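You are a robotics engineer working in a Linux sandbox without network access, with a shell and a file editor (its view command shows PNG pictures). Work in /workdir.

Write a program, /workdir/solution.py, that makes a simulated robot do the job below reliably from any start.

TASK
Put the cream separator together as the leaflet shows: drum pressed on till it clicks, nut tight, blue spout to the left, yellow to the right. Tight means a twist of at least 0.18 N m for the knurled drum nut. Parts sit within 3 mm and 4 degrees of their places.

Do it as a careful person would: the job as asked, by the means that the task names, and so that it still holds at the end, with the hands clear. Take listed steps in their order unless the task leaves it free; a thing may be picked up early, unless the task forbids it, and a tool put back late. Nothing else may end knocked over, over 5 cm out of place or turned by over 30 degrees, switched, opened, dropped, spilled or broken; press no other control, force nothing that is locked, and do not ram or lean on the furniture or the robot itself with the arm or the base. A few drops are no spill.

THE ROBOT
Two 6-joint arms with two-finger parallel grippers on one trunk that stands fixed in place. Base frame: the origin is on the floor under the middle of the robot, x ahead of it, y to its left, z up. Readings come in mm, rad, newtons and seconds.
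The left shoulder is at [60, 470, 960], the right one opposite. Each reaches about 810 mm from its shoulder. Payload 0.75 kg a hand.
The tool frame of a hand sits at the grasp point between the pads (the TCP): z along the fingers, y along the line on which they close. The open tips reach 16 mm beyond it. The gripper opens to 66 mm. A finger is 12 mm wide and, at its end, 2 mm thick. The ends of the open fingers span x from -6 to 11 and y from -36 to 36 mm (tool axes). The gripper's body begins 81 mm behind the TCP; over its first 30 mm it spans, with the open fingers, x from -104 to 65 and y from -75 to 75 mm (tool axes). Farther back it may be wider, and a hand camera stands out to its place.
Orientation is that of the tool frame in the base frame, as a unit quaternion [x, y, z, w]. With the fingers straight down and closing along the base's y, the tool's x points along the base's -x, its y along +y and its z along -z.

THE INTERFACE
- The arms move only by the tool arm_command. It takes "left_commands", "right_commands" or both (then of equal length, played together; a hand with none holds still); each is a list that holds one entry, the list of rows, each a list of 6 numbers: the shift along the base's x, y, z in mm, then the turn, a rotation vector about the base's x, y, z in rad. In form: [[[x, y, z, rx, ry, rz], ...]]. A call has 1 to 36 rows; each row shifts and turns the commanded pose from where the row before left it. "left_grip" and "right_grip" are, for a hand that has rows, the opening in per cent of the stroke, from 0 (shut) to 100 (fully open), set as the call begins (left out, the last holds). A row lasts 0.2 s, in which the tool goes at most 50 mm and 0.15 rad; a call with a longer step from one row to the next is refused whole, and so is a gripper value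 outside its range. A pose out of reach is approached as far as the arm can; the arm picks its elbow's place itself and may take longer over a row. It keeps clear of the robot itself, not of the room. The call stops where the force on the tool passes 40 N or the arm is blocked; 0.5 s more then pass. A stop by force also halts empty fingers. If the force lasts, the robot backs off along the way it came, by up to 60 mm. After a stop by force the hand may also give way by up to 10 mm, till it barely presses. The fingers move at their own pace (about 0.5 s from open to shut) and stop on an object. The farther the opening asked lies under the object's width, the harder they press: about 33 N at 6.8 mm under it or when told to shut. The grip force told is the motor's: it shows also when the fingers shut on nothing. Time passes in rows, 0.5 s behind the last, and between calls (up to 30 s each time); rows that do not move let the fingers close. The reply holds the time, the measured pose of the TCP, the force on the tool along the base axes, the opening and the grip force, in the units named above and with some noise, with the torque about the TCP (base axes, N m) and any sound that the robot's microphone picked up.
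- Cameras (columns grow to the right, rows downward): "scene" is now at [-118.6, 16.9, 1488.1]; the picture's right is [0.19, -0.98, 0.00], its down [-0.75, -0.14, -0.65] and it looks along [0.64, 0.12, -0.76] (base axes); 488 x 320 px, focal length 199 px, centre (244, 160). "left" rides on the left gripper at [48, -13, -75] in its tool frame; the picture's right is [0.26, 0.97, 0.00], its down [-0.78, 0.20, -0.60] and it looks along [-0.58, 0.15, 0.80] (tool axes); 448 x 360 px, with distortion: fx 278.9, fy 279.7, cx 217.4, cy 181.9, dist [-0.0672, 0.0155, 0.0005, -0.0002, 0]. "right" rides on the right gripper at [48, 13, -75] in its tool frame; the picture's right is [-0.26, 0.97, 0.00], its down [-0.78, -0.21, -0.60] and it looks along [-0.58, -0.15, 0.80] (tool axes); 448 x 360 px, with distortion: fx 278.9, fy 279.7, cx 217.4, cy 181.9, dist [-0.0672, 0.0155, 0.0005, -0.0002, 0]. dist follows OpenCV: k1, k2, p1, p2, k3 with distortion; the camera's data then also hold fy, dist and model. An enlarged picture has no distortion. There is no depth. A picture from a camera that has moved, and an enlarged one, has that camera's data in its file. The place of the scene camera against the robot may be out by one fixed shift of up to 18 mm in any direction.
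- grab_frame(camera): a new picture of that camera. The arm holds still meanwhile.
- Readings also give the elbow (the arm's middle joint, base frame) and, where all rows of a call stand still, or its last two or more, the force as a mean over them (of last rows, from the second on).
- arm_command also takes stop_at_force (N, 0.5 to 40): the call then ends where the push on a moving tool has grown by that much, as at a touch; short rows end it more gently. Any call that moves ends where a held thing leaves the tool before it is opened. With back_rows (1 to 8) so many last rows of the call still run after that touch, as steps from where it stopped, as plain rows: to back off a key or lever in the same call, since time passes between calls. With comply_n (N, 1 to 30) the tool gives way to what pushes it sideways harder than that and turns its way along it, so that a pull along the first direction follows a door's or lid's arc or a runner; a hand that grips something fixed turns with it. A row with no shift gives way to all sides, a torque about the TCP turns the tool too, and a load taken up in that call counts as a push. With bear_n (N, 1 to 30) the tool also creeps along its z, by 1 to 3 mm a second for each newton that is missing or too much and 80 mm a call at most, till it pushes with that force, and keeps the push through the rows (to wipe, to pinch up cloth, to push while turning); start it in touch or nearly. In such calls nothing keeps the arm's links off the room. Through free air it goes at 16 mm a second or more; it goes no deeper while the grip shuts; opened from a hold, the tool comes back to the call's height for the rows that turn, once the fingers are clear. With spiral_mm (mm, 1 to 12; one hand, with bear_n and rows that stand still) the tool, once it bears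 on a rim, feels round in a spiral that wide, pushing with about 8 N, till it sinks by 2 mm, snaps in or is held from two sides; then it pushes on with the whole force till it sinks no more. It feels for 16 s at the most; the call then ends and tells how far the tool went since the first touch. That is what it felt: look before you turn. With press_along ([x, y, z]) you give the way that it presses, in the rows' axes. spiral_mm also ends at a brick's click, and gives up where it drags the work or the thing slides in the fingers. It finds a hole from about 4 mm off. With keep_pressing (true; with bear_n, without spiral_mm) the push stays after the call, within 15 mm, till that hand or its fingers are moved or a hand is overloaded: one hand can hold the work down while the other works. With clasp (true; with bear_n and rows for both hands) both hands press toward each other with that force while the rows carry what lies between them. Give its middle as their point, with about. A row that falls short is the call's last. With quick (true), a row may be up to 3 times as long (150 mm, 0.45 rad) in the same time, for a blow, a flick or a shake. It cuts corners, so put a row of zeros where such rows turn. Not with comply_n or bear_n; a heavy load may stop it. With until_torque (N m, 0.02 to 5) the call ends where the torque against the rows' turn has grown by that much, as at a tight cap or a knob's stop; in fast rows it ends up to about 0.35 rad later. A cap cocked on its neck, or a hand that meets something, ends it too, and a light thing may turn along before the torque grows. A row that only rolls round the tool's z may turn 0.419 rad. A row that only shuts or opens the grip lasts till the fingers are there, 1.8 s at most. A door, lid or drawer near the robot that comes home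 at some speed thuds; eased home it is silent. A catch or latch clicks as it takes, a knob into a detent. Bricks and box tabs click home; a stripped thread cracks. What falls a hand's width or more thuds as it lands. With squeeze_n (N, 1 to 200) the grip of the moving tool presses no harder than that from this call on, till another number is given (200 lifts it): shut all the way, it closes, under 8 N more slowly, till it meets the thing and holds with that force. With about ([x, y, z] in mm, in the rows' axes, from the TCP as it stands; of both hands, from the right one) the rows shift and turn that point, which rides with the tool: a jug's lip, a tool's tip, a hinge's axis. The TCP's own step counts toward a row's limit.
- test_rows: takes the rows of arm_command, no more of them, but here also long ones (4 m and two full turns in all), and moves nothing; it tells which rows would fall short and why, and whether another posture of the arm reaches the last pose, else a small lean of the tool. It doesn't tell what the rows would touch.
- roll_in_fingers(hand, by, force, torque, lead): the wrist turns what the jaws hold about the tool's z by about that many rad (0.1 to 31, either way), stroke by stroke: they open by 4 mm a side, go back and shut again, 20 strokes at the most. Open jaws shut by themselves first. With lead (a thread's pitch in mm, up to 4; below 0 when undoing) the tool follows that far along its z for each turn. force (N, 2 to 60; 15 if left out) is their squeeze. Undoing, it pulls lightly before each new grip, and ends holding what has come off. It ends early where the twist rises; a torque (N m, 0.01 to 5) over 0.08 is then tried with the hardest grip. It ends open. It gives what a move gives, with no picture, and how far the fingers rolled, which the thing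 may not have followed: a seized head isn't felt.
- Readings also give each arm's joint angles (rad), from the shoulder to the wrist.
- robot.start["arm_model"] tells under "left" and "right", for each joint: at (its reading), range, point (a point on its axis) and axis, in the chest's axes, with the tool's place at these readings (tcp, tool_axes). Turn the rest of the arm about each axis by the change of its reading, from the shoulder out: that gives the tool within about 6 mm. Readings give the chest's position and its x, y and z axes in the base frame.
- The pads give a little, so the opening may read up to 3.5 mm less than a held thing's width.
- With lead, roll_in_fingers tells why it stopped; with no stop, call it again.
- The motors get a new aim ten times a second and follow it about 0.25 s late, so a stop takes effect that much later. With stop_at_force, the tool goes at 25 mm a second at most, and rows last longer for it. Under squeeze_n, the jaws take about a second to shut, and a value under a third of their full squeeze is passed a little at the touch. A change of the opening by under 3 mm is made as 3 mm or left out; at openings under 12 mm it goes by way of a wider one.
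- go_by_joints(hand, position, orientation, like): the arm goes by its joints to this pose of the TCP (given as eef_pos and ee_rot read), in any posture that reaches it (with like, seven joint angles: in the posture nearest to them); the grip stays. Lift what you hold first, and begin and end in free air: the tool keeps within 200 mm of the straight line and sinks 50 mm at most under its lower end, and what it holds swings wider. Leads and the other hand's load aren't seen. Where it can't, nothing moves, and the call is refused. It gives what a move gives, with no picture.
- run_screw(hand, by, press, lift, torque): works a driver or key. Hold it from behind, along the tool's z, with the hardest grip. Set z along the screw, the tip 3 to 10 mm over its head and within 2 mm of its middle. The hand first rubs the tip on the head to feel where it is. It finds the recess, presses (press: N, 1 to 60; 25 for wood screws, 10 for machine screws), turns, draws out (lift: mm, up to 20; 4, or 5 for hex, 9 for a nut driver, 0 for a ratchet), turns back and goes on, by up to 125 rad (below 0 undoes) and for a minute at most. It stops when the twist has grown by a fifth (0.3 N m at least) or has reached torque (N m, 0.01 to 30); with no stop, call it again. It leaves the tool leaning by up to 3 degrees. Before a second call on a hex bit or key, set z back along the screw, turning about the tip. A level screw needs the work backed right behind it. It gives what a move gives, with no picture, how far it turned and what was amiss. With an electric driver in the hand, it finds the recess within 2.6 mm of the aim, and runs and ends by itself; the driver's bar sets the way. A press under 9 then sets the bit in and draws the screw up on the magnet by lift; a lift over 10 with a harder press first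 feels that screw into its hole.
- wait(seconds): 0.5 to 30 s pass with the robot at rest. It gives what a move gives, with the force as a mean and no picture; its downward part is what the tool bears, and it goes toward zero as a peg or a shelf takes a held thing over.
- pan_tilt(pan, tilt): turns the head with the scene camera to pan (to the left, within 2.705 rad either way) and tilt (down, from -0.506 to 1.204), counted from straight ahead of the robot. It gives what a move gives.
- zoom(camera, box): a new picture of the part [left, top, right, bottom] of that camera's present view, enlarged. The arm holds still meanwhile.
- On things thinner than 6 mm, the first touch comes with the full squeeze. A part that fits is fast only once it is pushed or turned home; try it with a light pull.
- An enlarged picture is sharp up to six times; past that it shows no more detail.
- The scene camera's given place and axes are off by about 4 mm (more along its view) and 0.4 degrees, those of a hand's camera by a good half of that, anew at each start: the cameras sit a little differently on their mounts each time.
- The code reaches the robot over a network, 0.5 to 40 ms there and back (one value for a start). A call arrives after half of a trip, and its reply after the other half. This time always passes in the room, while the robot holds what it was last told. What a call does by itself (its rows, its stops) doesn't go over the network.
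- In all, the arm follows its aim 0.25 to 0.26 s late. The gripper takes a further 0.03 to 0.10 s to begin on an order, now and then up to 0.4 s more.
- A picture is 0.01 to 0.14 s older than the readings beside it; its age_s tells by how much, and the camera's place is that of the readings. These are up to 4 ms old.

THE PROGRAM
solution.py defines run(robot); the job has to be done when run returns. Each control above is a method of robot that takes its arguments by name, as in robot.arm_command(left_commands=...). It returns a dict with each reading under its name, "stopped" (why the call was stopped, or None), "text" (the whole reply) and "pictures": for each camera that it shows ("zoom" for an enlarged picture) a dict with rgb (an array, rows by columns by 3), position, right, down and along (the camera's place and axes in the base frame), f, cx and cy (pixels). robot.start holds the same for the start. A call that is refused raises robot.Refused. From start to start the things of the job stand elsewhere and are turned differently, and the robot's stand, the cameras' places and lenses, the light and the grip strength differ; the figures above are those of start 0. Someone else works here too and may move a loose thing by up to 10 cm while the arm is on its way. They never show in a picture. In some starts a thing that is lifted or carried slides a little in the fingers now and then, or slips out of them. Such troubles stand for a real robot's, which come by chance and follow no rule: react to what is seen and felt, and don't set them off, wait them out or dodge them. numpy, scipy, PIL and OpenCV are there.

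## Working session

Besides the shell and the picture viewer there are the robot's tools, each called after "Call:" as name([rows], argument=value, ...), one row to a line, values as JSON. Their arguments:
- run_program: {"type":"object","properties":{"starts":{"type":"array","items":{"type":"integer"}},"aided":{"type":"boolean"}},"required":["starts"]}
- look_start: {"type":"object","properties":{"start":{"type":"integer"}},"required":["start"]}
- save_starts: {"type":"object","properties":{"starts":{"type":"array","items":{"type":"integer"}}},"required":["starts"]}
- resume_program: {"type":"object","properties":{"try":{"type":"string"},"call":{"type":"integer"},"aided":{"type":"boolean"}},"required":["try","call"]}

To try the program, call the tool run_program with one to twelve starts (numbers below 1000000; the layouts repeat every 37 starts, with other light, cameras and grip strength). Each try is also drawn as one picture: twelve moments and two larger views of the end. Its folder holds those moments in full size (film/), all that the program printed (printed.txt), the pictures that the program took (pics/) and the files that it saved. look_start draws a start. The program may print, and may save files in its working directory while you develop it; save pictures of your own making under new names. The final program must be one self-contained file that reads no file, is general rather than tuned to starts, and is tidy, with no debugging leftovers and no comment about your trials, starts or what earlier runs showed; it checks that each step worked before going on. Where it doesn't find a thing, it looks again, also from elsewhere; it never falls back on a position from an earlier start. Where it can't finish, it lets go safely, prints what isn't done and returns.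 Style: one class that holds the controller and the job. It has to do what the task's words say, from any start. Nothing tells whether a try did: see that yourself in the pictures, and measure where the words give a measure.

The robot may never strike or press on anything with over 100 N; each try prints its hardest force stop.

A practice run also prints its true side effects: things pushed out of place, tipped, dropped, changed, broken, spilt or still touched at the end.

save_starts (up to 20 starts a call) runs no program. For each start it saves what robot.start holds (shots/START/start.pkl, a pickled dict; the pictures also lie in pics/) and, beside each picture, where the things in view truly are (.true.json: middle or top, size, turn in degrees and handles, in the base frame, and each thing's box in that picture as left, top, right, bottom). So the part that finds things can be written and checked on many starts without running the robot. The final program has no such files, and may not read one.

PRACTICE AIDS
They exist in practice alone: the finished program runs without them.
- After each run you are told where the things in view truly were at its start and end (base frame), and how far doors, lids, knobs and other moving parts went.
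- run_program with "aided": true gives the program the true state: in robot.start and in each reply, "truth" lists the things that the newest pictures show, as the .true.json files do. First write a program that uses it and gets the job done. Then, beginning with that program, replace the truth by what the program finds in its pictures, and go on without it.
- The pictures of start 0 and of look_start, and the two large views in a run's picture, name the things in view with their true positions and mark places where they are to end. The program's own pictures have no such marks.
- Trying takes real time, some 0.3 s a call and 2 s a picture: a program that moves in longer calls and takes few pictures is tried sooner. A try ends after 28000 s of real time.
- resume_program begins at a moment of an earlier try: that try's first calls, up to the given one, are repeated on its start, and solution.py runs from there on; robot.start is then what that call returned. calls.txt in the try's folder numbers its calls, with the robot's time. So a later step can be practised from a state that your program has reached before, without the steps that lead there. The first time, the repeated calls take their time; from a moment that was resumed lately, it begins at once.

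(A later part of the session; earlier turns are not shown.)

```bash
cd /workdir && wc -l src/*.py sep.py && cat src/h_motion.py
```

```text
   148 src/a_head.py
   170 src/b_shapes.py
   101 src/c_pictures.py
   132 src/d_consts.py
   114 src/e_state.py
   111 src/f_fit.py
   166 src/g_find.py
   161 src/h_motion.py
   131 src/i_plan.py
   247 src/j_look.py
   509 src/k_job.py
  1990 sep.py
  3980 total
    # ------------------------------------------------------------ moving

    def command_for(self, hand, q, sense=0.0, push=0.0):
        """The pose to command so that the soft joints, moving in a sense, rest at q and push down."""
        links = link_frames(q)
        weight, effort = weight_torques(links), joint_torques(links, links[5][:3, 3], -push * UP)
        play = JOINT_PLAY + (0, 0.001 * abs(weight[1]), 0, 0, 0, 0)
        sense = np.clip(sense + effort / 0.1, -1, 1)
        return frame(SHOULDERS[hand]) @ link_frames(q + JOINT_GIVE * (effort - weight) + play * sense)[5]

    def send(self, hand, poses, **options):
        """Plays commanded poses as rows; tells whether they all ran."""
        rows = []
        for pose in poses:
            step = np.r_[(pose - self.aim[hand])[:3, 3], untwist(pose @ inv(self.aim[hand]))[3:]]
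            count = int(max(norm(step[:3]) / 48, norm(step[3:]) / 0.145)) + 1
            rows += [(step / count).tolist()] * count
            self.aim[hand] = pose
        for first in range(0, len(rows), 36):
            self.read(self.robot.arm_command(**{hand + "_commands": [rows[first:first + 36]]}, **options))
            if self.now["stopped"] or "out of reach" in self.now["text"]:
                for halted in SIDE if self.now["stopped"] else [hand]:
                    self.aim[halted], self.trim[halted] = self.command_for(halted, self.q[halted]), np.zeros(6)
                return False
        return True

    def drive(self, hand, path, speed=30.0, push=0.0, learn=True, **options):
        """Follows joint angles from where the arm is, at so many mm a row, easing in and out."""
        fine = [self.q[hand]]
        for q in path:
            fine += list(np.linspace(fine[-1], q, int(abs(q - fine[-1]).max() / 0.05) + 2)[1:])
        tools = [link_frames(q)[5] for q in fine]
        steps = np.array([untwist(inv(a) @ b) for a, b in zip(tools, tools[1:])])
        way = np.r_[0, np.cumsum(np.maximum(norm(steps[:, :3], axis=1) / speed, norm(steps[:, 3:], axis=1) / 0.11))]
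        count = int(way[-1]) + (3 if way[-1] > 1.5 else 2)
        pace = np.minimum(np.minimum(np.arange(count), np.arange(count)[::-1]) + 1, 3)
        marks = np.cumsum(pace) / pace.sum() * way[-1]
        poses, last, sense = [], fine[0], np.zeros(6)
        for q in np.stack([np.interp(marks, way, column) for column in np.transpose(fine)], 1):
            sense = np.clip(sense + (q - last) / (0.001, 0.001, 0.002, 0.003, 0.003, 0.004), -1, 1)
            poses.append(self.command_for(hand, q + self.trim[hand], sense, push))
            last = q
        done = self.send(hand, poses, **options)
        if done and learn:
            lesson = 0.3 * np.clip(fine[-1] - self.q[hand], -0.012, 0.012)
            self.trim[hand] = np.clip(self.trim[hand] + lesson, -0.03, 0.03)
        return done

    def grip(self, hand, opening, relax=True, **options):
        """Sets the fingers, as a rule after taking the pull off the joints so that these don't slip meanwhile."""
        if relax:
            self.send(hand, [self.command_for(hand, self.q[hand] + self.trim[hand])])
        self.send(hand, [self.aim[hand]] * 3, **{hand + "_grip": min(100 * opening / STROKE, 100)}, **options)
        return self.now[hand + "_gripper_width"]

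    def line(self, hand, start, end):
        """Joint angles along a straight move of the tool, or None if it leaves the joints' ranges."""
        step = untwist(inv(start) @ end)
        shares = np.linspace(0, 1, int(norm(step[:3]) / 8 + norm(step[3:]) / 0.1) + 2)[1:]
        path = self.solve(hand, np.array([start @ twist(share * step) for share in shares]))
        return list(path) if within_range(path, 0.08).all() else None

    def slide(self, hand, tool, speed=12.0, **options):
        """Moves the tool straight to a pose."""
        path = self.line(hand, self.tool(hand), tool)
        return path is not None and self.drive(hand, path, speed, **options)

    def settle(self, hand, tool, sideways=0.8, upright=2.0):
        """Corrects until the tool is at a pose, within so many mm; tells whether it got near."""
        def miss():
            now = self.tool(hand)
            return norm(np.r_[(now - tool)[:3, 3] / (sideways, sideways, upright), untwist(inv(tool) @ now)[3:] / 0.02])

        for tolerance in (1, 1, 1, 1.2, 1.4, 1.7):
            if miss() < tolerance or not self.slide(hand, tool):
                break
        return miss() < 3

    # ------------------------------------------------------------ keeping clear

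    def terrain(self, hand=None, without=None, extra=()):
        """Height maps of all that stands in a hand's way, with a narrow and a wide margin."""
        spots = MAP_CORNER + MAP_CELL * (np.indices(MAP_SHAPE).transpose(1, 2, 0) + 0.5)
        heights = np.where(spots[..., 0] < TRUNK_FRONT, TRUNK_TOP, self.ground(spots)).astype(np.float32)
        clouds = [moved(self.pose(name), SKINS[name]) for name in self.anchor
                  if name not in (without, "board") and self.held.get(name, "") != hand]
        if hand:
            clouds += self.arm_points(OTHER[hand])
        points = np.vstack(clouds + list(extra))
        np.maximum.at(heights, map_cells(points), points[:, 2].astype(np.float32))
        return Record(narrow=cv2.dilate(heights, np.ones((3, 3))) + 1.0,
                      wide=cv2.dilate(heights, cv2.getStructuringElement(cv2.MORPH_ELLIPSE, (15, 15))) + 12.0)

    def arm_points(self, hand, q=None):
        """Clouds of points that lie round an arm."""
        return [moved(pose, body.skin) + shift for body, pose in self.arm_bodies(hand, q)
                for shift in ((8, 8, 8), (8, -8, 8), (-8, 8, 8), (-8, -8, 8))]

    def hand_points(self, hand, width):
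        """Points on a hand in tool axes, with the part that it holds."""
        finger = FINGER.skin + (0, width / 2, 0)
        palm = [body.skin + 3 * unit(body.skin - body.centre) for body in PALM + [CAMERA_CASE[hand]]]
        return np.vstack([finger, finger * (1, -1, 1)] + palm)

    def clearance(self, hand, q, points, heights):
        """How far the given points of the tool and the forearm stay above a height map."""
        links = self.links(hand, q)
        points = np.vstack([moved(links[5], points), moved(links[2], ARM_LINK.skin)])
        return (points[:, 2] - heights[map_cells(points)]).min()

    def route(self, hand, goal, opening):
        """A clear path to the joint angles: straight, or by way of raised ends."""
        if abs(goal - self.q[hand]).max() < 0.02:
            return [goal]
        terrain = self.terrain(hand)
        points = np.vstack([self.hand_points(hand, opening)] + [
            moved(inv(self.tool(hand)) @ self.pose(name), SPARSE[name]) for name in self.held
            if self.held[name] == hand])

        def exits(q):
            tool = self.links(hand, q)[5]
            homeward = unit(np.r_[SHOULDERS[hand][:2] - tool[:2, 3], 0])
            floor = min(0, self.clearance(hand, q, points, terrain.narrow)) - 0.5
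            for rise, back in EXITS:
                for aside in (0, 25, -25, 70, -70):
                    path = self.line(hand, tool, frame(rise * UP + back * homeward + aside * np.cross(UP, homeward))
                                     @ tool)
                    if (path is not None and self.clearance(hand, path[-1], points, terrain.wide) > 0
                            and all(self.clearance(hand, p, points, terrain.narrow) > floor for p in path)):
                        yield rise + back + 4 * abs(aside), path
                        break

        def free(a, b):
            return all(self.clearance(hand, q, points, terrain.wide) > 0
                       for q in np.linspace(a, b, int((abs(b - a) @ (60, 50, 35, 20, 20, 12))) + 2))

        pairs = sorted(itertools.product(exits(self.q[hand]), exits(goal)), key=lambda pair: pair[0][0] + pair[1][0])
        for detour in ([], [PARKED[hand] * (0, 1, 1, 1, 1, 1) + (goal[0], 0, 0, 0, 0, 0)], [PARKED[hand]]):
            for (_, out), (_, back) in pairs:
                stops = [out[-1], *detour, back[-1]]
                if all(free(a, b) for a, b in zip(stops, stops[1:])):
                    return out + detour + back[::-1] + [goal]
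        return None

    def travel(self, hand, goal, opening=None):
        """Takes a hand to the joint angles through free air; an empty one changes its opening there."""
        width = self.now[hand + "_gripper_width"]
        path = self.route(hand, goal, width if opening is None else opening)
        if path is None:
            return False
        if opening is not None and abs(opening - width) > 2:
            self.grip(hand, opening, relax=False)
        return self.drive(hand, path)

    def park(self, hand):
        return abs(self.q[hand] - PARKED[hand]).max() < 0.1 or self.travel(hand, PARKED[hand])

    def park_both(self):
        for hand in SIDE:
            self.park(hand)
```

```bash
cd /workdir && cat ev.sh; ./ev.sh 047_start181 220 | head -150
```

```text
#!/bin/bash
# events of a run folder
grep -v -E "^  [0-9]+ (drive . [0-9]+ miss|grip)|^ [0-9]+b* match|CHECKPOINT|^STROKE|^TRUE|find .*err|None stops so far" /workdir/runs/$1/log.txt | cut -c1-${2:-150}
 10 find leaflet 6.1 1s (179.1 -223.9 -7.0 tilt 30.2 -0.5 yaw -1.3) 
PLAN stopper left w44 tilt 55->55 final False cost 14.1 6.0s
PLAN drum right w14 tilt 30->30 final True cost 0.8 0.2s
   !70 arm_command None heard: snap
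 70 PRESS True
TRANSFER drum True [0.15 0.21 0.2  0.  ]
PLAN cone right w22 tilt 20->30 final True cost 1.2 0.1s
TRANSFER cone True [0.59 0.3  0.43 0.  ]
PLAN cover right w35 tilt 30->30 final True cost 1.1 0.1s
TRANSFER cover True [0.46 0.42 0.1  0.  ]
PLAN nut right w29 tilt 30->30 final True cost 1.0 0.1s
TRANSFER nut True [0.26 0.14 0.62 0.  ]
 253 BEAR_DOWN None
 440 SETTLE False
 460 BEAR_DOWN None
 500 BEAR_DOWN None
   !636 arm_command None right hand out of reach, approached as far as the arm can: row 1 (row 1: the arm can't take that pose from this posture; short by 0.0 mm and 0.07 rad)
 644 SETTLE False
   !646 arm_command stopped in row 1 (right hand): the held thing left the tool; the commanded pose is now the measured one stopped in row 1 (right hand): the held thing left the tool; the commanded pose is now the measu
 649 BEAR_DOWN None
   !673 arm_command None right hand out of reach, approached as far as the arm can: row 1 (row 1: the arm can't take that pose from this posture; short by 0.0 mm and 0.07 rad)
 681 SETTLE False
   !683 arm_command stopped in row 3 (right hand): the held thing left the tool; the commanded pose is now the measured one stopped in row 3 (right hand): the held thing left the tool; the commanded pose is now the measu
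 686 BEAR_DOWN None
   !723 arm_command None right hand out of reach, approached as far as the arm can: row 1 (row 1: the arm can't take that pose from this posture; short by 0.0 mm and 0.052 rad)
 733 ASTRAY ['float'] [('flo', np.float64(0.28), 70)]
 739 ASTRAY ['float'] [('flo', np.float64(0.28), 70)]
HEADING 2.0
PLAN stopper left w44 tilt 55->55 final False cost 18.9 3.1s
PLAN stopper left w44 tilt 55->55 final False cost 14.1 3.0s
PLAN blue spout right w3 tilt 0->0 final False cost 8.9 0.8s
 766 SETTLE False
 766 APPROACH False
TRANSFER blue spout False 
PLAN blue spout right w3 tilt 7->8 final False cost 9.3 1.0s
 785 SETTLE False
 785 APPROACH False
TRANSFER blue spout False 
PLAN blue spout right w3 tilt 8->8 final False cost 9.5 0.7s
 804 SETTLE False
 804 APPROACH False
TRANSFER blue spout False 
PLAN blue spout right w3 tilt 1->0 final False cost 10.4 0.7s
 815 APPROACH False
TRANSFER blue spout False 
PLAN blue spout right w3 tilt 1->0 final False cost 9.3 0.8s
 834 SETTLE False
 834 APPROACH False
TRANSFER blue spout False 
PLAN blue spout right w3 tilt 23->23 final False cost 9.8 0.9s
 843 APPROACH False
TRANSFER blue spout False 
 849 ASTRAY ['blue spout'] []
 856 ASTRAY ['blue spout'] []
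PLAN blue spout right w3 tilt 0->0 final False cost 9.4 0.8s
 861 APPROACH False
TRANSFER blue spout False 
PLAN blue spout right w3 tilt 15->15 final False cost 9.4 0.7s
 872 APPROACH False
TRANSFER blue spout False 
PLAN blue spout right w3 tilt 15->15 final False cost 11.1 1.0s
 881 APPROACH False
TRANSFER blue spout False 
PLAN blue spout right w3 tilt 22->23 final False cost 9.5 0.6s
 892 APPROACH False
TRANSFER blue spout False 
END calls 893 real 2867s sim 1080s cpu 98s {'zoom': (271, 121), 'arm_command': (572, 2497), 'grab_frame': (34, 15), 'pan_tilt': (1, 1), 'wait': (15, 55)}
```

```bash
cd /workdir && cat src/k_job.py
```

```text
    # ------------------------------------------------------------ handling parts

    def tool_for(self, name, pose):
        """The tool pose that brings a held part to a pose."""
        return pose @ inv(self.pose(name)) @ self.tool(self.held[name])

    def misfit(self, name, pose):
        """How far a part is from a pose: sideways and upward in mm, leaning and turned in degrees."""
        between = inv(pose) @ self.pose(name)
        turn = abs(yaw(between))
        if name not in SPOUTS:
            turn = min(turn, PI - turn) if name == "stopper" and name in self.seated else 0
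        return np.array([norm(between[:2, 3]), abs(between[2, 3]), np.degrees(lean(between)), np.degrees(turn)])

    def holds(self, move):
        return max(move.kind.width - 4.5, 0.9) < self.now[move.hand + "_gripper_width"] < move.kind.width + 3

    def way_out(self, move, tool):
        part = moved(self.pose(move.name), DENSE[move.name]) if move.name in self.anchor else np.zeros((1, 3))
        return self.way_in(move.hand, tool, move.kind, self.terrain(without=move.name), part)

    def withdraw(self, move):
        """Draws the open hand back from a part."""
        tool = self.tool(move.hand)
        ways = [self.way_out(move, tool)] + [frame(35 * unit(upward * UP - tool[:3, 2])) @ tool
                                             for upward in (100, 3, 0.6, 0)]
        if not any(way is not None and self.slide(move.hand, way) for way in ways):
            self.park(move.hand)

    def approach(self, move):
        """Brings the open hand to the planned grip, by sight; fails if the part isn't where it was."""
        name, hand = move.name, move.hand
        self.park(OTHER[hand])
        outside = self.way_out(move, move.start @ move.tool)
        if outside is None or not self.travel(hand, self.solve(hand, outside), move.kind.opening):
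            return False
        outside = inv(move.start) @ outside
        for share in (0.65, 1.0):
            if not self.look(name, [hand], RESTING, NUDGED, MISJUDGED, whole=name == "stopper"):
                self.forget(name)
                return False
            if (self.misfit(name, move.start)[[0, 3]] > (9, 12)).any():
                return False
            self.slide(hand, self.pose(name) @ outside @ twist(share * untwist(inv(outside) @ move.tool)))
        self.look(name, [hand], RESTING)
        return self.settle(hand, self.pose(name) @ move.tool)

    def take(self, move):
        """Grips a part; tells whether the hand holds it."""
        name, hand = move.name, move.hand
        self.handled.add(name)
        for _ in range(2):
            if self.grip(hand, 0, squeeze_n=SQUEEZES.get(name, FIRM_GRIP)) < move.kind.width + 3:
                break
        if not self.holds(move):
            return False
        self.assume(name, self.tool(hand) @ inv(move.hold), GRIPPED, hand)
        move.start = self.pose(name)
        if move.kind.wall:
            self.loosen_turn(name, move.hold[:3, 3], 0.04)
        return True

    def sidestep(self, move):
        """The shortest level shift that takes a gripped part out from under a spout or the bowl, if it is there."""
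        def roofed(shift, margin):
            return any((heights[map_cells(points + shift + margin * way)] > points[:, 2] + 25).any() for way in ways)

        hand, tool, ways = move.hand, self.tool(move.hand), TURNS[::2, :3, 0]
        points = np.vstack([moved(move.start, SPARSE[move.name]), moved(tool, self.hand_points(hand, move.kind.width))])
        heights = self.terrain(hand, move.name).narrow
        if not roofed(0, 1):
            return None
        others = cKDTree(np.vstack([moved(self.pose(name), DENSE[name]) for name in self.anchor
                                    if name not in (move.name, "board")]))
        for distance, way in itertools.product(range(10, 110, 10), ways):
            stops = [points + share * distance * way + 3 * UP for share in (0.25, 0.5, 0.75, 1)]
            if not roofed(distance * way, 7) and self.line(hand, tool, frame(distance * way) @ tool) and all(
                    others.query(stop)[0].min() > 4 and (stop[:, 2] > self.ground(stop)).all() for stop in stops):
                return frame(distance * way)
        return None

    def lift(self, move):
        """Lifts a gripped part clear; tells whether it came along."""
        aside = self.sidestep(move)
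        if aside is not None:
            tool, move.start = raised(self.tool(move.hand), 3), aside @ move.start
            self.settle(move.hand, tool, 2.0, 1.5)
            self.settle(move.hand, aside @ tool, 2.0, 2.5)
        rise = self.hover_height(move.name, move.start, self.terrain(without=move.name))
        self.slide(move.hand, raised(self.tool(move.hand), rise))
        return self.holds(move) and self.look(move.name, [move.hand], HELD, SLIPPED, SLID)

    def sight(self, move, *spreads):
        """Measures a part near its goal; on the separator, together with the parts that are on already."""
        more = self.stack_pictures(["scene", OTHER[move.hand]]) if move.final else []
        return self.look(move.name, ["scene", *SIDE] if move.watched else ["scene", move.hand], *spreads,
                         around=moved(move.goal, SPARSE[move.name]), more=more)

    def check(self, move):
        """Measures a held part against its goal; tells whether the hand still has it."""
        return self.holds(move) and self.sight(move, HELD, SLIPPED, SLID)

    def target(self, move):
        """The goal of a move, which on the separator follows what was last seen of that."""
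        if move.final:
            move.goal[:2, 3] = self.seat(move.name)[:2, 3]
        return move.goal

    def align(self, move, height, near):
        """Brings the held part to within some mm of the line over its goal, by sight."""
        for _ in range(4):
            tool = self.tool_for(move.name, raised(self.target(move), height))
            if move.name == "stopper" and self.line(move.hand, self.tool(move.hand), tool) is None:
                move.goal = turned_like(move.goal, self.pose(move.name))        # it has swivelled in the grip
            hand = moved(self.tool_for(move.name, move.goal), self.hand_points(move.hand, move.kind.width))
            if (hand[:, 2] < self.ground(hand) - 3).any():
                return False
            self.settle(move.hand, self.tool_for(move.name, raised(move.goal, height)), near, 2.5)
            if not self.check(move):
                return False
            misfit = self.misfit(move.name, raised(self.target(move), height)) / (near + 0.3, 4, 1.8, 1.5)
            if misfit.max() < 1:
                break
        return misfit.max() < 2.5

    def bring(self, move):
        """Carries a held part to just over its goal."""
        name, hand = move.name, move.hand
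        rise = self.hover_height(name, move.goal, self.terrain(without=name))
        for _ in range(2):
            if self.travel(hand, self.solve(hand, self.tool_for(name, raised(move.goal, rise)))):
                break
            if not self.holds(move):
                return False
        else:
            return False
        if move.watched:
            self.watch(OTHER[hand], name)
        if not move.final:
            return self.align(move, rise, 4.0)
        if name == "stopper":
            self.look("bowl", ["scene", *SIDE], RESTING, NUDGED)
        return rise < GATES[name] + 13 or self.align(move, rise, 2.0)

    def gap(self, move):
        """How far a held part is over its goal."""
        return self.pose(move.name)[2, 3] - move.goal[2, 3]

    def lower(self, move):
        """Lowers a held part gently on to its goal; tells whether it got there, or into its tight fit."""
        loose = move.name in (*WIDE, "float")
        for push in (0, 3) if move.name == "float" else (2, 6) if loose else (4, 9):
            self.slide(move.hand, self.tool_for(move.name, self.target(move)), 5.0, push=push, learn=False)
            if not self.check(move):
                return False
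            if self.gap(move) < (TIGHT_FITS.get(move.name, 2.0) if move.final and not loose else 3.2):
                return True
        return False

    def press(self, move):
        """Pushes a held part into its tight fit, harder and harder, until it clicks or is seen to be home."""
        name, hand, offset = move.name, move.hand, np.zeros(3)
        for push in range(12, 62, 6):
            before, tool = self.gap(move), self.tool_for(name, self.target(move))
            self.slide(hand, frame(offset) @ tool, push=push, learn=False)
            offset[:2] += 0.7 * (tool - self.tool(hand))[:2, 3]
            hardest = self.now["stopped"] or self.now[hand + "_contact_force"][2] > 34
            if name == "drum":
                home = self.clicks > 0
            else:
                home = self.check(move) and self.gap(move) < 2.0 and (hardest or self.gap(move) > before - 0.8)
            if home or hardest or not self.holds(move):
                break
        return home

    def off_axis(self, name):
        return (self.pose(name) - self.pose("motor"))[:2, 3]

    def nested_under(self, name):
        """The parts that a seated one draws along, once their play is used up."""
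        return [] if name == "float" else [lower for lower in WIDE if SEATS[lower] < SEATS[name] and lower in self.seated]

    def shift(self, move, place):
        """Moves a held part sideways in its seat."""
        pose = raised(move.goal, self.gap(move) / 2)
        pose[:2, 3] = place
        self.settle(move.hand, self.tool_for(move.name, pose), 0.7, 2.5)

    def ease(self, move):
        """Puts a held part in line with its goal, without pushing it down."""
        return self.slide(move.hand, self.tool_for(move.name, raised(move.goal, self.gap(move))), learn=False)

    def finish(self, move):
        """Presses a lowered part home if it fits tightly, takes the push off and centres it and those under it."""
        home = move.name not in TIGHT_FITS or self.press(move)
        self.ease(move)
        for lower in self.nested_under(move.name):
            for limit in (2.3, 1.5, 1.5, 1.5, 1.5):
                if norm(self.off_axis(lower)) < limit or not self.holds(move):
                    break
                self.shift(move, self.pose(move.name)[:2, 3] - self.off_axis(lower))
                self.check(move)
        self.shift(move, self.target(move)[:2, 3])
        return home

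    def insert(self, move):
        """Fits a held part into its seat, lifting it and aiming anew if it jams."""
        self.clicks = 0
        for attempt in range(3):
            if attempt:
                self.slide(move.hand, raised(self.tool(move.hand), 8))
            if not self.align(move, GATES[move.name] + 5, 0.8):
                break
            if self.lower(move):
                return self.finish(move)
            if not self.holds(move):
                break
        return False

    def entered(self, name):
        """Whether a part stands in its seat or is on the way down into it."""
        limits = (4, TIGHT_FITS[name] + 3, 5) if name in TIGHT_FITS else (4, *FIT[1:3])
        return self.covered(name) or (self.misfit(name, self.rest(name))[:3] < limits).all()

    def sits(self, name, leeway):
        """Whether a part stands well in its seat, with the stack within a leeway of the motor's axis."""
        return ((self.misfit(name, self.rest(name)) < FIT).all() and norm(self.off_axis(name)) < leeway
                and all(norm(self.off_axis(lower)) < max(leeway, 2.6) for lower in self.nested_under(name)))

    def put_back(self, move):
        """Returns a held part to where it was taken."""
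        name, hand = move.name, move.hand
        move.goal, move.final = move.start, False
        rise = self.hover_height(name, move.goal, self.terrain(without=name))
        for tool in (self.tool_for(name, move.goal), move.goal @ move.hold):
            if self.holds(move) and self.travel(hand, self.solve(hand, raised(tool, rise))):
                self.slide(hand, tool, 5.0, push=3, learn=False)
                self.slide(hand, self.tool(hand), learn=False)
                return

    def release(self, move):
        """Lets go of whatever the hand grips, and draws it back."""
        name, hand, opening = move.name, move.hand, move.kind.opening
        if name in self.held and self.holds(move):
            self.assume(name, self.pose(name), RELEASED)
            self.loosen_turn(name, np.zeros(3), 0.0 if name in ROUND else 0.02)
        else:
            self.forget(name)
        for _ in range(3):
            if self.grip(hand, opening, squeeze_n=FIRM_GRIP) > opening - 4:
                break
            self.grip(hand, 0, squeeze_n=SQUEEZES.get(name, FIRM_GRIP))     # the fingertips are caught under a rim
            self.settle(hand, raised(self.tool(hand), 3.5), 2.0, 1.0)
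        self.withdraw(move)

    def transfer(self, move):
        """Carries out a planned move; whether or not that works, the hand ends empty."""
        name = move.name
        if not self.approach(move):
            return False
        self.move = move
        if move.final and self.entered(name):
            if name in ROUND:
                move.goal = turned_like(move.goal, move.start)
            self.watch(OTHER[move.hand], name)
            done = self.take(move) and self.check(move) and self.ease(move) and self.finish(move)
        elif self.take(move):
            done = self.lift(move) and self.bring(move) and (self.insert(move) if move.final else self.lower(move))
        else:
            done = move.final = False
        if not done and name in self.held and self.holds(move) and not self.entered(name):
            self.put_back(move)
        self.release(move)
        self.move = None
        return self.follow_up(move) and done

    def follow_up(self, move):
        """Measures a part that has left the hand; one that isn't seen where it was let go counts as lost."""
        if move.name in self.anchor and self.sight(move, RESTING, NUDGED):
            return True
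        self.forget(move.name)
        return False

    def put_on(self, name):
        """Sets a part on the separator, by way of the board if it has to be taken anew."""
        limit, failures, leeway = DIRECT, 0, OFF_AXIS.get(name, 2.0)
        for _ in range(10):
            self.take_stock()
            move = self.plan(name, limit, whim=2.0 * failures) if name in self.anchor else None
            if move is None and name in self.anchor and self.sits(name, 3.0):
                return self.count_as_seated(name)
            if move is None and self.search_for(name, self.overview()):
                move = self.plan(name, limit)
            if move is None:
                raise Stuck(f"no hand can bring the {name} to its place" if name in self.anchor
                            else f"the {name} was not found")
            if not self.transfer(move):
                failures += 1
            elif not move.final:
                limit = move.cost + 5
            elif self.sits(name, leeway):
                return self.count_as_seated(name)
            else:
                leeway += 0.4
        raise Stuck(f"the {name} could not be seated")

    def free_stopper(self):
        """Moves the stopper aside if the finished stack would bar the way to it."""
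        self.take_stock()
        if "stopper" in self.anchor:
            stack = [moved(self.seat(name), DENSE[name]) for name in list(SEATS)[len(self.seated):-1]]
            late = self.plan("stopper", DIRECT, stack, stack)
            if late is None or late.cost > DIRECT + 6:
                early = self.plan("stopper", 0, (), stack)
                if early and (late is None or early.cost + 6 < late.cost):
                    self.transfer(early)

    # ------------------------------------------------------------ the nut

    def rim_holds(self, hand):
        """Ways to lay the open fingers on the motor's rim: the tool's pose in its axes, and the joint angles."""
        motor, terrain = self.pose("motor"), self.terrain(hand, without="motor")
        points = self.hand_points(hand, STROKE)
        for swing, tilt in itertools.product(np.radians(np.arange(-10, 61, 10)), np.radians(np.arange(45, 66, 5))):
            tool = (about(2, bearing(hand, motor) - SIDE[hand] * swing) @ frame(RIM_PLACE) @ tool_pointing(0, tilt)
                    @ frame(-FINGER_UNDERSIDE))
            low, high = (self.solve(hand, raised(motor @ tool, rise)) for rise in (0, 30))
            if max(strain(low), strain(high)) < 3.5 and self.clearance(hand, low, points, terrain.narrow) > 4:
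                yield tool, low

    def strokes(self, hand):
        """Grips and headings, clockwise, with which a hand can turn the nut while the other holds the motor down."""
        seat = self.seat("nut")
        headings = bearing(hand, seat) + np.radians(np.arange(90, -91, -5))
        spans = [slice(first, first + count) for count in range(7, 22) for first in range(len(headings) - count + 1)]
        for rim, q in self.rim_holds(OTHER[hand]):
            heights = self.terrain(hand, without="nut", extra=self.arm_points(OTHER[hand], q)).narrow
            for kind in grips_of("nut")[4:10]:
                points = self.hand_points(hand, kind.opening)[::3]
                low, high = (self.solve(hand, frame(seat[:3, 3] + rise * UP) @ about(2, headings) @ kind.tools[0])
                             for rise in (0, 12))
                steady = 1 - strain(low) / 12 - (np.maximum(0.88 - low[:, 2], 0) / 0.13) ** 2
                steady[[max(strain(a), strain(b)) > 4.5 or self.clearance(hand, a, points, heights) < 0
                        for a, b in zip(low, high)]] = -np.inf
                span = max(spans, key=lambda span: steady[span].sum())
                if steady[span].sum() > -np.inf:
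                    yield Record(name="nut", hand=hand, kind=kind, headings=headings[span], rim=rim,
                                 worth=steady[span].sum() - kind.cost - 1.5 * strain(q))

    def bear_down(self, stroke):
        """Presses the motor on to the board with the other hand, so that it doesn't turn with the nut."""
        for push in (HOLD_DOWN / 3, HOLD_DOWN):
            self.slide(OTHER[stroke.hand], self.pose("motor") @ stroke.rim, 5.0, push=push, learn=False)

    def take_positions(self, stroke):
        """Brings one hand on to the motor's rim and the other round the nut; tells whether they got there."""
        hand, helper = stroke.hand, OTHER[stroke.hand]
        if not self.travel(helper, self.solve(helper, raised(self.pose("motor") @ stroke.rim, 30)), STROKE):
            return False
        self.look("motor", [helper], CREPT)
        self.settle(helper, raised(self.pose("motor") @ stroke.rim, 12), 1.2, 2.5)
        self.bear_down(stroke)
        middle = len(stroke.headings) // 2
        outside = self.way_out(stroke, self.links(hand, self.arc(stroke)[middle])[5])
        return (outside is not None and self.travel(hand, self.solve(hand, outside), stroke.kind.opening)
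                and self.sight_nut(hand) and self.settle(hand, self.links(hand, self.arc(stroke)[middle])[5], 2.0, 3.0))

    def arc(self, stroke, rise=1.5):
        """Joint angles that take a hand round the nut; lower on it while there is room under it."""
        place = frame(self.pose("nut")[:3, 3] + (rise - np.clip(self.thread_left() / 2 - 0.5, 0, 2.5)) * UP)
        return self.solve(stroke.hand, place @ about(2, stroke.headings) @ stroke.kind.tools[0])

    def go_round(self, stroke, index):
        """Takes the open hand round the nut to one of the stroke's headings."""
        arc = self.arc(stroke)
        here = np.argmin(norm(arc - self.q[stroke.hand], axis=1))
        self.drive(stroke.hand, arc[np.linspace(here, index, abs(index - here) + 1).round().astype(int)], learn=False)

    def sight_nut(self, hand):
        """Measures the nut and the drum under it; tells whether they were seen."""
        self.loosen("motor", CREPT)
        return any(self.look("nut", cameras, SCREWED, around=moved(self.pose("cover"), SPARSE["cover"]))
                   for cameras in ([hand], ["scene", *SIDE]))

    def thread_left(self):
        return self.pose("nut")[2, 3] - self.seat("nut")[2, 3]

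    def turn_nut(self, stroke, marks, squeeze, push):
        """Grips the nut and turns it from one heading on to others; gives the most twist felt at them, or None."""
        hand, felt, trim = stroke.hand, [], self.trim[stroke.hand].copy()
        if self.now[OTHER[hand] + "_contact_force"][2] < HOLD_DOWN / 2:
            self.bear_down(stroke)
        self.go_round(stroke, marks[0])
        if not self.sight_nut(hand):
            return None
        self.settle(hand, self.links(hand, self.arc(stroke)[marks[0]])[5], 1.2, 1.8)
        self.grip(hand, 0, squeeze_n=squeeze)
        self.trim[hand] = trim      # what was learnt on the way back doesn't hold for the way on
        for first, last in zip(marks, marks[1:]):
            if not (self.holds(stroke)
                    and self.drive(hand, self.arc(stroke, 0.0)[first + 1:last + 1], push=push, learn=False)):
                felt = None
                break
            felt.append(self.now[hand + "_moment"][2])
        self.grip(hand, stroke.kind.opening, relax=squeeze < FIRM_GRIP)
        return felt and max(felt)

    def screw_down(self, stroke):
        """Runs the nut down with a light grip and, near its seat, tries a firm one; tells whether it is tight."""
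        last, frictions = len(stroke.headings) - 1, []
        marks = range(max(last // 2 - 3, 0), min(last // 2 + 3, last) + 1, 2)
        for index in marks:
            self.go_round(stroke, index)
            frictions.append(self.now[stroke.hand + "_moment"][2])
        descent = PITCH * np.ptp(stroke.headings) / (2 * PI)
        for count in range(int((1.3 * self.thread_left() + 2) / descent)):
            spared = last // 4 if count < 2 else 0      # the arm is steadiest in the middle, while the nut may be loose
            if self.turn_nut(stroke, (spared, last - spared), LIGHT_GRIP, 0) is None:
                break
            if self.thread_left() < 2.6 and all(
                    (self.turn_nut(stroke, marks, FIRM_GRIP, 2) or 0) - max(frictions[1:]) > TIGHT for _ in range(2)):
                return True
        return False

    def straighten_nut(self):
        """Puts the nut on anew unless it is seen straight on its stud."""
        if not self.look("nut", ["scene"], SUNK):
            if self.search_seat("nut") and (self.misfit("nut", self.seat("nut"))[:3] < (2, THREAD + 2, 5)).all():
                self.count_as_seated("nut")
            else:
                self.put_on("nut")
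            self.park_both()

    def tighten(self):
        """Screws the nut tight with one hand while the other holds the motor down."""
        for attempt in range(14):
            self.park_both()
            self.take_stock()
            self.straighten_nut()
            stroke = max((stroke for hand in SIDE for stroke in self.strokes(hand)), default=None,
                         key=lambda stroke: stroke.worth + min(attempt, 4) * self.random.random())
            if stroke is None:
                raise Stuck("no hand can turn the nut")
            if self.take_positions(stroke):
                tight = self.screw_down(stroke)
                self.go_round(stroke, len(stroke.headings) // 2)
                self.withdraw(stroke)
                if tight:
                    self.park_both()
                    self.loosen("motor", PUSHED)
                    return self.take_stock()
        raise Stuck("the nut could not be made tight")

    # ------------------------------------------------------------ the whole job

    def inspect(self, leeway):
        """Measures the outside of the stack from all sides; gives the parts that aren't well in their places."""
        for hand, name in zip(SIDE, SPOUTS):
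            self.watch(hand, name)
        more = self.stack_pictures(["scene", *SIDE])
        seen = {name: self.look(name, ["scene", *SIDE], RESTING, NUDGED, NUDGED, more=more, whole=name in SPOUTS)
                for name in (*WIDE, "stopper")}
        return [name for name in seen if not (seen[name] and self.sits(name, leeway))]

    def readjust(self, name, whim):
        """Takes a part of the finished stack and moves it back, with those that ride on it."""
        move = self.plan(name, np.inf, whim=whim)
        if move:
            riders = {rider: inv(self.pose(name)) @ self.pose(rider) for rider in STACK[STACK.index(name):]}
            self.transfer(move)
            pose = self.pose(name) if name in self.anchor else move.start
            for rider, relative in riders.items():
                self.count_as_seated(rider, pose @ relative)

    def put_right(self):
        """Moves back what has shifted or turned in the finished stack, from the bottom up."""
        for attempt in range(7):
            faulty = self.inspect(2.0 + 0.12 * attempt)
            if not faulty or attempt == 6:
                break
            self.readjust("bowl" if faulty[0] == "chamber" else faulty[0], attempt / 2)
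        for name in faulty:
            if (self.misfit(name, self.seat(name)) > (3, 3, 4, 4)).any() or norm(self.off_axis(name)) > 3:
                raise Stuck(f"the {name} has shifted from its place")

    def run(self):
        try:
            self.survey()
            for name in SEATS:
                if name in ("drum", "blue spout"):
                    self.free_stopper()
                self.put_on(name)
                if name == "nut":
                    self.tighten()
                    heading = self.motor_heading()
                    self.facing = heading - np.clip(heading / 2, -0.03, 0.03)
            self.put_right()
            print("The separator is put together.")
        except (Stuck, self.robot.Refused) as trouble:
            print(f"Not done: {trouble}. Still loose: {', '.join(n for n in SEATS if n not in self.seated) or 'none'}.")
            if self.move:
                if self.move.name in self.held:
                    self.put_back(self.move)
                self.release(self.move)
        self.park_both()


def run(robot):
    Assembler(robot).run()
```

```bash
cd /workdir && awk '/^ *(70[0-9]|7[1-6][0-9]) |!7[0-6][0-9]/' runs/047_start181/log.txt | cut -c1-250 | head -120; cat dev.py | head -200
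```

```text
  701 drive r 1 miss [-1.4 4.0 -2.0|-0.0 -0.1 0.1] F [ 1  0 -2] w46.1 
  702 drive r 1 miss [-2.4 2.3 -4.3|0.0 0.5 0.2] F [ 3  3 -1] w46.1 
  703 drive r 1 miss [-0.0 1.9 -1.4|-0.1 -0.2 0.1] F [ 0  0 -2] w46.1 
  704 drive r 1 miss [-0.3 1.6 -2.2|-0.2 -0.0 -0.0] F [ 6  4 -1] w46.1 
  705 drive r 1 miss [-1.7 0.8 -0.6|-0.2 0.1 0.1] F [ 7  4 -1] w46.1 
  707 grip r 0 -> 27.4 f32.7
  708 drive r 2 miss [1.2 1.4 0.0|0.3 -0.3 0.2] F [ 2 -1  8] w27.4 {'push': 2, 'learn': False}
  709 drive r 2 miss [2.1 1.6 -1.0|0.2 -0.3 0.1] F [5 2 7] w27.8 {'push': 2, 'learn': False}
  710 drive r 2 miss [3.2 1.4 -1.9|0.6 -0.4 -0.1] F [6 4 6] w27.1 {'push': 2, 'learn': False}
  711 grip r 46 -> 46.3 f0.1
  712 drive r 7 miss [-1.5 2.5 -2.6|0.1 -0.1 -0.2] F [-5 -3  1] w46.3 {'learn': False}
  714 drive r 1 miss [-1.8 3.2 -0.8|0.0 -0.1 0.3] F [-2 -1 -2] w46.3 
  715 drive r 1 miss [-0.9 2.6 -0.4|0.1 -0.1 0.1] F [ 4  5 -2] w46.3 
  716 drive r 1 miss [-1.1 1.3 -1.3|-0.1 0.2 0.0] F [ 0  0 -1] w46.3 
  717 drive r 1 miss [-0.4 1.3 -0.9|-0.1 -0.1 -0.1] F [ 1  1 -1] w46.3 
  719 grip r 0 -> 27.4 f32.8
  720 drive r 2 miss [2.1 2.7 0.6|0.3 -0.6 0.2] F [3 0 9] w27.4 {'push': 2, 'learn': False}
  721 drive r 2 miss [4.1 3.7 0.5|0.4 -0.8 0.1] F [9 6 6] w27.1 {'push': 2, 'learn': False}
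  722 drive r 2 miss [6.3 4.0 0.5|0.9 -1.7 0.1] F [15 10  1] w26.6 {'push': 2, 'learn': False}
   !723 arm_command None right hand out of reach, approached as far as the arm can: row 1 (row 1: the arm can't take that pose from this posture; short by 0.0 mm and 0.052 rad)
  723 grip r 46 -> 45.6 f0.1
  724 drive r 3 miss [-9.9 -3.7 -20.0|-0.6 0.5 -0.5] F [-3 -2  0] w45.8 {'learn': False}
  725 drive r 5 miss [-10.9 -4.0 -20.1|-0.3 0.2 -0.2] F [ 0  0 -3] w45.6 
  726 drive l 11 miss [1.1 0.7 -4.1|-0.1 0.1 0.3] F [ 3 -1  2] w66.0 
  727 drive r 6 miss [-9.8 -1.9 -17.9|0.1 0.6 -0.7] F [ 3 -1  3] w45.6 
 733 ASTRAY ['float'] [('flo', np.float64(0.28), 70)]
 739 ASTRAY ['float'] [('flo', np.float64(0.28), 70)]
 739 find float 2.9 0s (-145.9 366.3 -0.0 tilt 0.0 0.0) err[-0.9  0.3  0.5] tt0
  754 grip r 22 -> 21.6 f0.1
  755 drive r 3 miss [-10.7 -2.9 -20.8|-0.1 0.2 -0.5] F [-6 -2  1] w21.6 
  757 drive r 2 miss [-11.4 -2.2 -20.3|-0.0 0.5 -0.4] F [-7 -1  1] w21.6 
  759 drive r 2 miss [-6.1 -0.3 -5.8|0.2 -0.5 -0.1] F [-10  -2  14] w21.1 
  761 drive r 2 miss [-5.9 -1.0 -6.1|0.3 -0.5 -0.0] F [-9 -3 13] w21.1 
  762 drive r 2 miss [-5.4 -0.8 -6.1|0.2 -0.6 -0.0] F [-5  0 14] w21.4 
  763 drive r 2 miss [-5.2 -0.3 -6.3|0.2 -0.4 -0.0] F [-8 -2 14] w21.1 
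  764 drive r 2 miss [-5.0 -0.2 -6.4|0.2 -0.4 -0.0] F [-6 -2 16] w20.9 
  765 drive r 2 miss [-5.1 -0.4 -6.4|0.2 -0.3 -0.1] F [-9 -2 16] w21.1 
  766 drive r 2 miss [-4.9 -0.3 -6.4|0.1 -0.4 -0.0] F [-10  -2  18] w21.1 
 766 SETTLE False
 766 APPROACH False
"""dev wrapper: logging, overlays, checkpoints"""
import sys,os,time,pickle,traceback; sys.path.insert(0,'/workdir')
import numpy as np,cv2
from PIL import Image
import sep
from sep import *
np.set_printoptions(precision=2,suppress=True,linewidth=220)
NAMES={'separator motor':'motor','separator drum':'drum','dividing cone':'cone','drum cover':'cover','knurled drum nut':'nut','skim milk spout':'blue spout','cream spout':'yellow spout','float chamber':'chamber','milk float':'float','separator bowl':'bowl','milk stopper':'stopper','dairy board':'board'}
LOG=open('log.txt','w') if os.path.basename(os.getcwd())!='workdir' else sys.stdout
def log(*a): print(*a,file=LOG,flush=True)
class Spy:
    def __init__(s,robot,n=0): s.r=robot; s.n=n; s.start=robot.start; s.Refused=robot.Refused; s.truth={}; s.rec=[]; s.note(robot.start)
    def note(s,r):
        for t in r.get('truth') or []:
            if t['name'] in NAMES: s.truth[NAMES[t['name']]]=t
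    def __getattr__(s,k):
        f=getattr(s.r,k)
        def g(**kw):
            s.n+=1; t=time.time(); r=f(**kw); s.note(r); r['real']=time.time()-t
            s.rec.append((s.n,k,kw,{a:b for a,b in r.items() if a not in('pictures','truth','arm_model')}))
            extra=[l for l in r['text'].split('\n') if not l.startswith(('t:','left_','right_','chest','head')) and 'joints allow' not in l and not l.startswith('stops so far')] if k not in('zoom','grab_frame') else []
            if r.get('stopped') or extra: log(f'   !{s.n} {k}',r.get('stopped'),' | '.join(extra)[:300])
            return r
        return g
def ov(a,pic,views):
    im=pic.rgb.copy(); sc=1 if im.shape[1]>600 else 2
    im=cv2.resize(im,None,fx=sc,fy=sc,interpolation=cv2.INTER_CUBIC)
    for v in views:
        if v.pic is pic:
            for p in (a.traced(v,a.state)[0]+.5)*sc-.5: cv2.circle(im,tuple(np.round(p*16).astype(int)),14,(0,255,0) if v.quality>MATCHED else (255,0,0),-1,cv2.LINE_AA,4)
    return im
def fmt(u): return '[%.1f %.1f %.1f|%.1f %.1f %.1f]'%(*u[:3],*np.degrees(u[3:]))
class Dev(Assembler):
    quiet=0; shots=0
    def rel(s,n):
        P=s.pose(n); M=s.pose('motor'); a=P[:3,2]
        return '(%.1f %.1f %.1f tilt %.1f %.1f%s)'%(*(P-M)[:3,3],np.degrees(np.arcsin(a[0])),np.degrees(np.arcsin(a[1])),'' if n in ROUND else ' yaw %.1f'%np.degrees(np.arctan2(P[1,0],P[0,0])))
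    def err(s,n):
        T=s.robot.truth
        if n not in T or 'motor' not in T: return ''
        L=SKINS[n]; c=moved(s.pose(n),(L.max(0)+L.min(0))/2); o=np.array([*T['motor']['centre'][:2],758])-s.pose('motor')[:3,3]
        return 'err%s tt%s'%((c+o-T[n]['centre']).round(1),T[n]['tilt'])
    def match(s,pics,name):
        pre=pickle.dumps(s.pack()); s._v=[]; q=super().match(pics,name); n=s.robot.n; tag=f'{n:04d}'
        while os.path.exists(f'ov/{tag}.pkl'): tag+='b'
        os.makedirs('ov',exist_ok=True); pickle.dump((pre,[{**{k:getattr(p,k) for k in('camera','given','rgb','bend','focal','centre')}} for p in pics],name),open(f'ov/{tag}.pkl','wb'))
        for p in pics: Image.fromarray(ov(s,p,s._v)).save(f'ov/{tag}_{p.camera}.jpg',quality=88)
        log(f' {tag} match {name} q'+'/'.join('%.2f'%x for x in q),' '.join(p.camera[0].upper()+':'+','.join(f'{v.name[:3]}{v.quality*100:.0f}'+(f'/{len(v.points)}' if v.name==name else '') for v in s._v if v.pic is p and (v.name==name or v.quality<.5)) for p in pics),s.rel(name) if name in s.anchor else '',s.err(name) if name in s.anchor else '')
        return q
    def fit(s,pics,names):
        s._v=super().fit(pics,names); return s._v
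    def find(s,name,*a,**k):
        t=time.time(); e=super().find(name,*a,**k); log(f' {s.robot.n} find {name} {e:.1f} {time.time()-t:.0f}s',s.rel(name) if e and 'motor' in s.anchor else '',s.err(name) if e and 'motor' in s.anchor else ''); return e
    def drive(s,hand,path,*a,**k):
        r=super().drive(hand,path,*a,**k); want=s.links(hand,path[-1])[5]; T=s.tool(hand)
        log(f'  {s.robot.n} drive {hand[0]} {len(path)}{"" if r else " FAILED"} miss',fmt(np.r_[(T-want)[:3,3],untwist(T@inv(want))[3:]]),'F',np.round(s.now[hand+'_contact_force']).astype(int),'w%.1f'%s.now[hand+'_gripper_width'],k or ''); return r
    def grip(s,hand,opening,**k):
        w=super().grip(hand,opening,**k); log(f'  {s.robot.n} grip {hand[0]} {opening:.0f} -> {w} f{s.now[hand+"_grasp_force"]}'); return w
    def route(s,*a,**k):
        t=time.time(); r=super().route(*a,**k)
        if r is None or time.time()-t>2: log('  route',a[0],r is not None,'%.1fs'%(time.time()-t))
        return r
    def plan(s,name,*a,**k):
        t=time.time(); m=super().plan(name,*a,**k)
        if m is None: log('PLAN',name,None)
        else:
            T=s.pose(name)@m.tool if name in s.anchor else m.tool; G=m.goal@m.hold; f=lambda T:np.degrees(np.arccos(-T[2,2]))
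            log(f'PLAN {name} {m.hand} w{m.kind.width:.0f} tilt {f(T):.0f}->{f(G):.0f} final {m.final} cost {m.cost:.1f} {time.time()-t:.1f}s')
        return m
    def transfer(s,m):
        s.checkpoint(m.name[:3]+str(s.robot.n)); r=super().transfer(m); log('TRANSFER',m.name,r,s.misfit(m.name,s.rest(m.name)) if m.name in s.anchor and m.final else ''); tr(s,m.name); return r
    def motor_heading(s):
        r=super().motor_heading(); log('HEADING %.1f'%np.degrees(r)); tr(s,'nut'); return r
    def turn_nut(s,st,*a):
        r=super().turn_nut(st,*a); T=s.robot.truth
        o=OTHER[st.hand]; log('STROKE',a,r,'h%.1f'%(s.pose('nut')-s.pose('motor'))[2,3],*([f"rel {(T['nut']['yaw']-T['motor']['yaw'])%360:.0f} z{T['nut']['centre'][2]:.0f} motor {T['motor']['centre'][:2]} {T['motor']['yaw']:.0f}"] if 'nut' in T and 'motor' in T else []),'helper',np.round(s.now[o+'_contact_force']).astype(int),(s.tool(o)-s.pose('motor'))[:3,3].round(1)); return r
    def inspect(s,l):
        r=super().inspect(l); log('INSPECT',r); est(s); return r
    def put_right(s): s.checkpoint('right'); return super().put_right()
    def tighten(s): s.checkpoint('tighten'); return super().tighten()
    def astray(s,p):
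        r=super().astray(p)
        if r: log(f' {s.robot.n} ASTRAY',r,[(v.name[:3],round(v.quality,2),len(v.points)) for v in s._v if v.name in r]); os.makedirs('ov',exist_ok=True); Image.fromarray(ov(s,p,s._v)).save(f'ov/{s.robot.n:04d}_astray.jpg',quality=85)
        return r
    def pack(s): return {k:v for k,v in vars(s).items() if k not in('robot','_v','plain')}
    def checkpoint(s,tag):
        s.read(s.robot.wait(seconds=0.5)); log(f'CHECKPOINT {tag} call {s.robot.n}')
        pickle.dump((s.pack(),s.plain,s.robot.n,s.robot.truth),open(f'ck_{tag}.pkl','wb'))
def _wrap(k):
    def f(s,*a,**kw):
        r=getattr(Assembler,k)(s,*a,**kw)
        if not r or k in('press',): log(f' {s.robot.n} {k.upper()}',r)
        return r
    setattr(Dev,k,f)
for k in('take_positions','bear_down','approach','take','lift','finish','bring','align','lower','press','insert','put_back','search_for','watch','travel','settle'): _wrap(k)
def start(robot,cls=Dev,resume=None):
    if resume is None: return cls(Spy(robot))
    d,plain,n,truth=pickle.load(open(resume,'rb')); a=cls.__new__(cls); vars(a).update(d); a.plain=plain; a.robot=Spy(robot,n); a.robot.truth={**truth,**a.robot.truth}; a.read(robot.start); return a
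def guarded(a,f):
    t=time.time()
    try: f(a)
    except Exception: log(traceback.format_exc()); print('CRASH',traceback.format_exc()[-400:])
    pickle.dump(a.robot.rec,open('rec.pkl','wb')); R=a.robot.rec; T=[e[3]['t'] for e in R if 't' in e[3]] or [0]; log('END calls',a.robot.n,'real %.0fs sim %.0fs cpu %.0fs'%(time.time()-t,T[-1]-T[0],time.process_time()),{k:(sum(e[1]==k for e in R),round(sum(e[3]['real'] for e in R if e[1]==k))) for k in {e[1] for e in R}})
def tr(a,n):
    T=a.robot.truth
    if n not in T or 'motor' not in T: return
    M=np.array([*T['motor']['centre'][:2],758]); t=T[n]; L=SKINS[n]
    P=frame(t['centre'],(0,0,np.radians(t['yaw'])))@frame(-(L.max(0)+L.min(0))/2)
    log('TRUE',n,(P[:3,3]-M).round(1),'yaw',t['yaw'],'tilt',t['tilt'],'foot',np.array(t['foot_top_z'])-758,'motor',T['motor']['centre'],T['motor']['yaw'])

def est(a):
    ns=[n for n in STACK if n in a.seated]; T=a.robot.truth
    log('EST',*[f"{n[:3]}{a.off_axis(n).round(1)}"+('' if n in ROUND else '%.1f'%np.degrees(np.arctan2(*a.pose(n)[1::-1,0]))) for n in ns])
    if 'motor' in T: log('TRU',*[f"{n[:3]}{np.subtract(T[n]['centre'],T['motor']['centre'])[:2]-(0,{'blue spout':40,'yellow spout':-33}.get(n,0))}{T[n]['yaw']:.0f}/{T[n]['centre'][2]:.0f}" for n in ns if n in T],'motor',T['motor']['centre'][:2],T['motor']['yaw'])
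```

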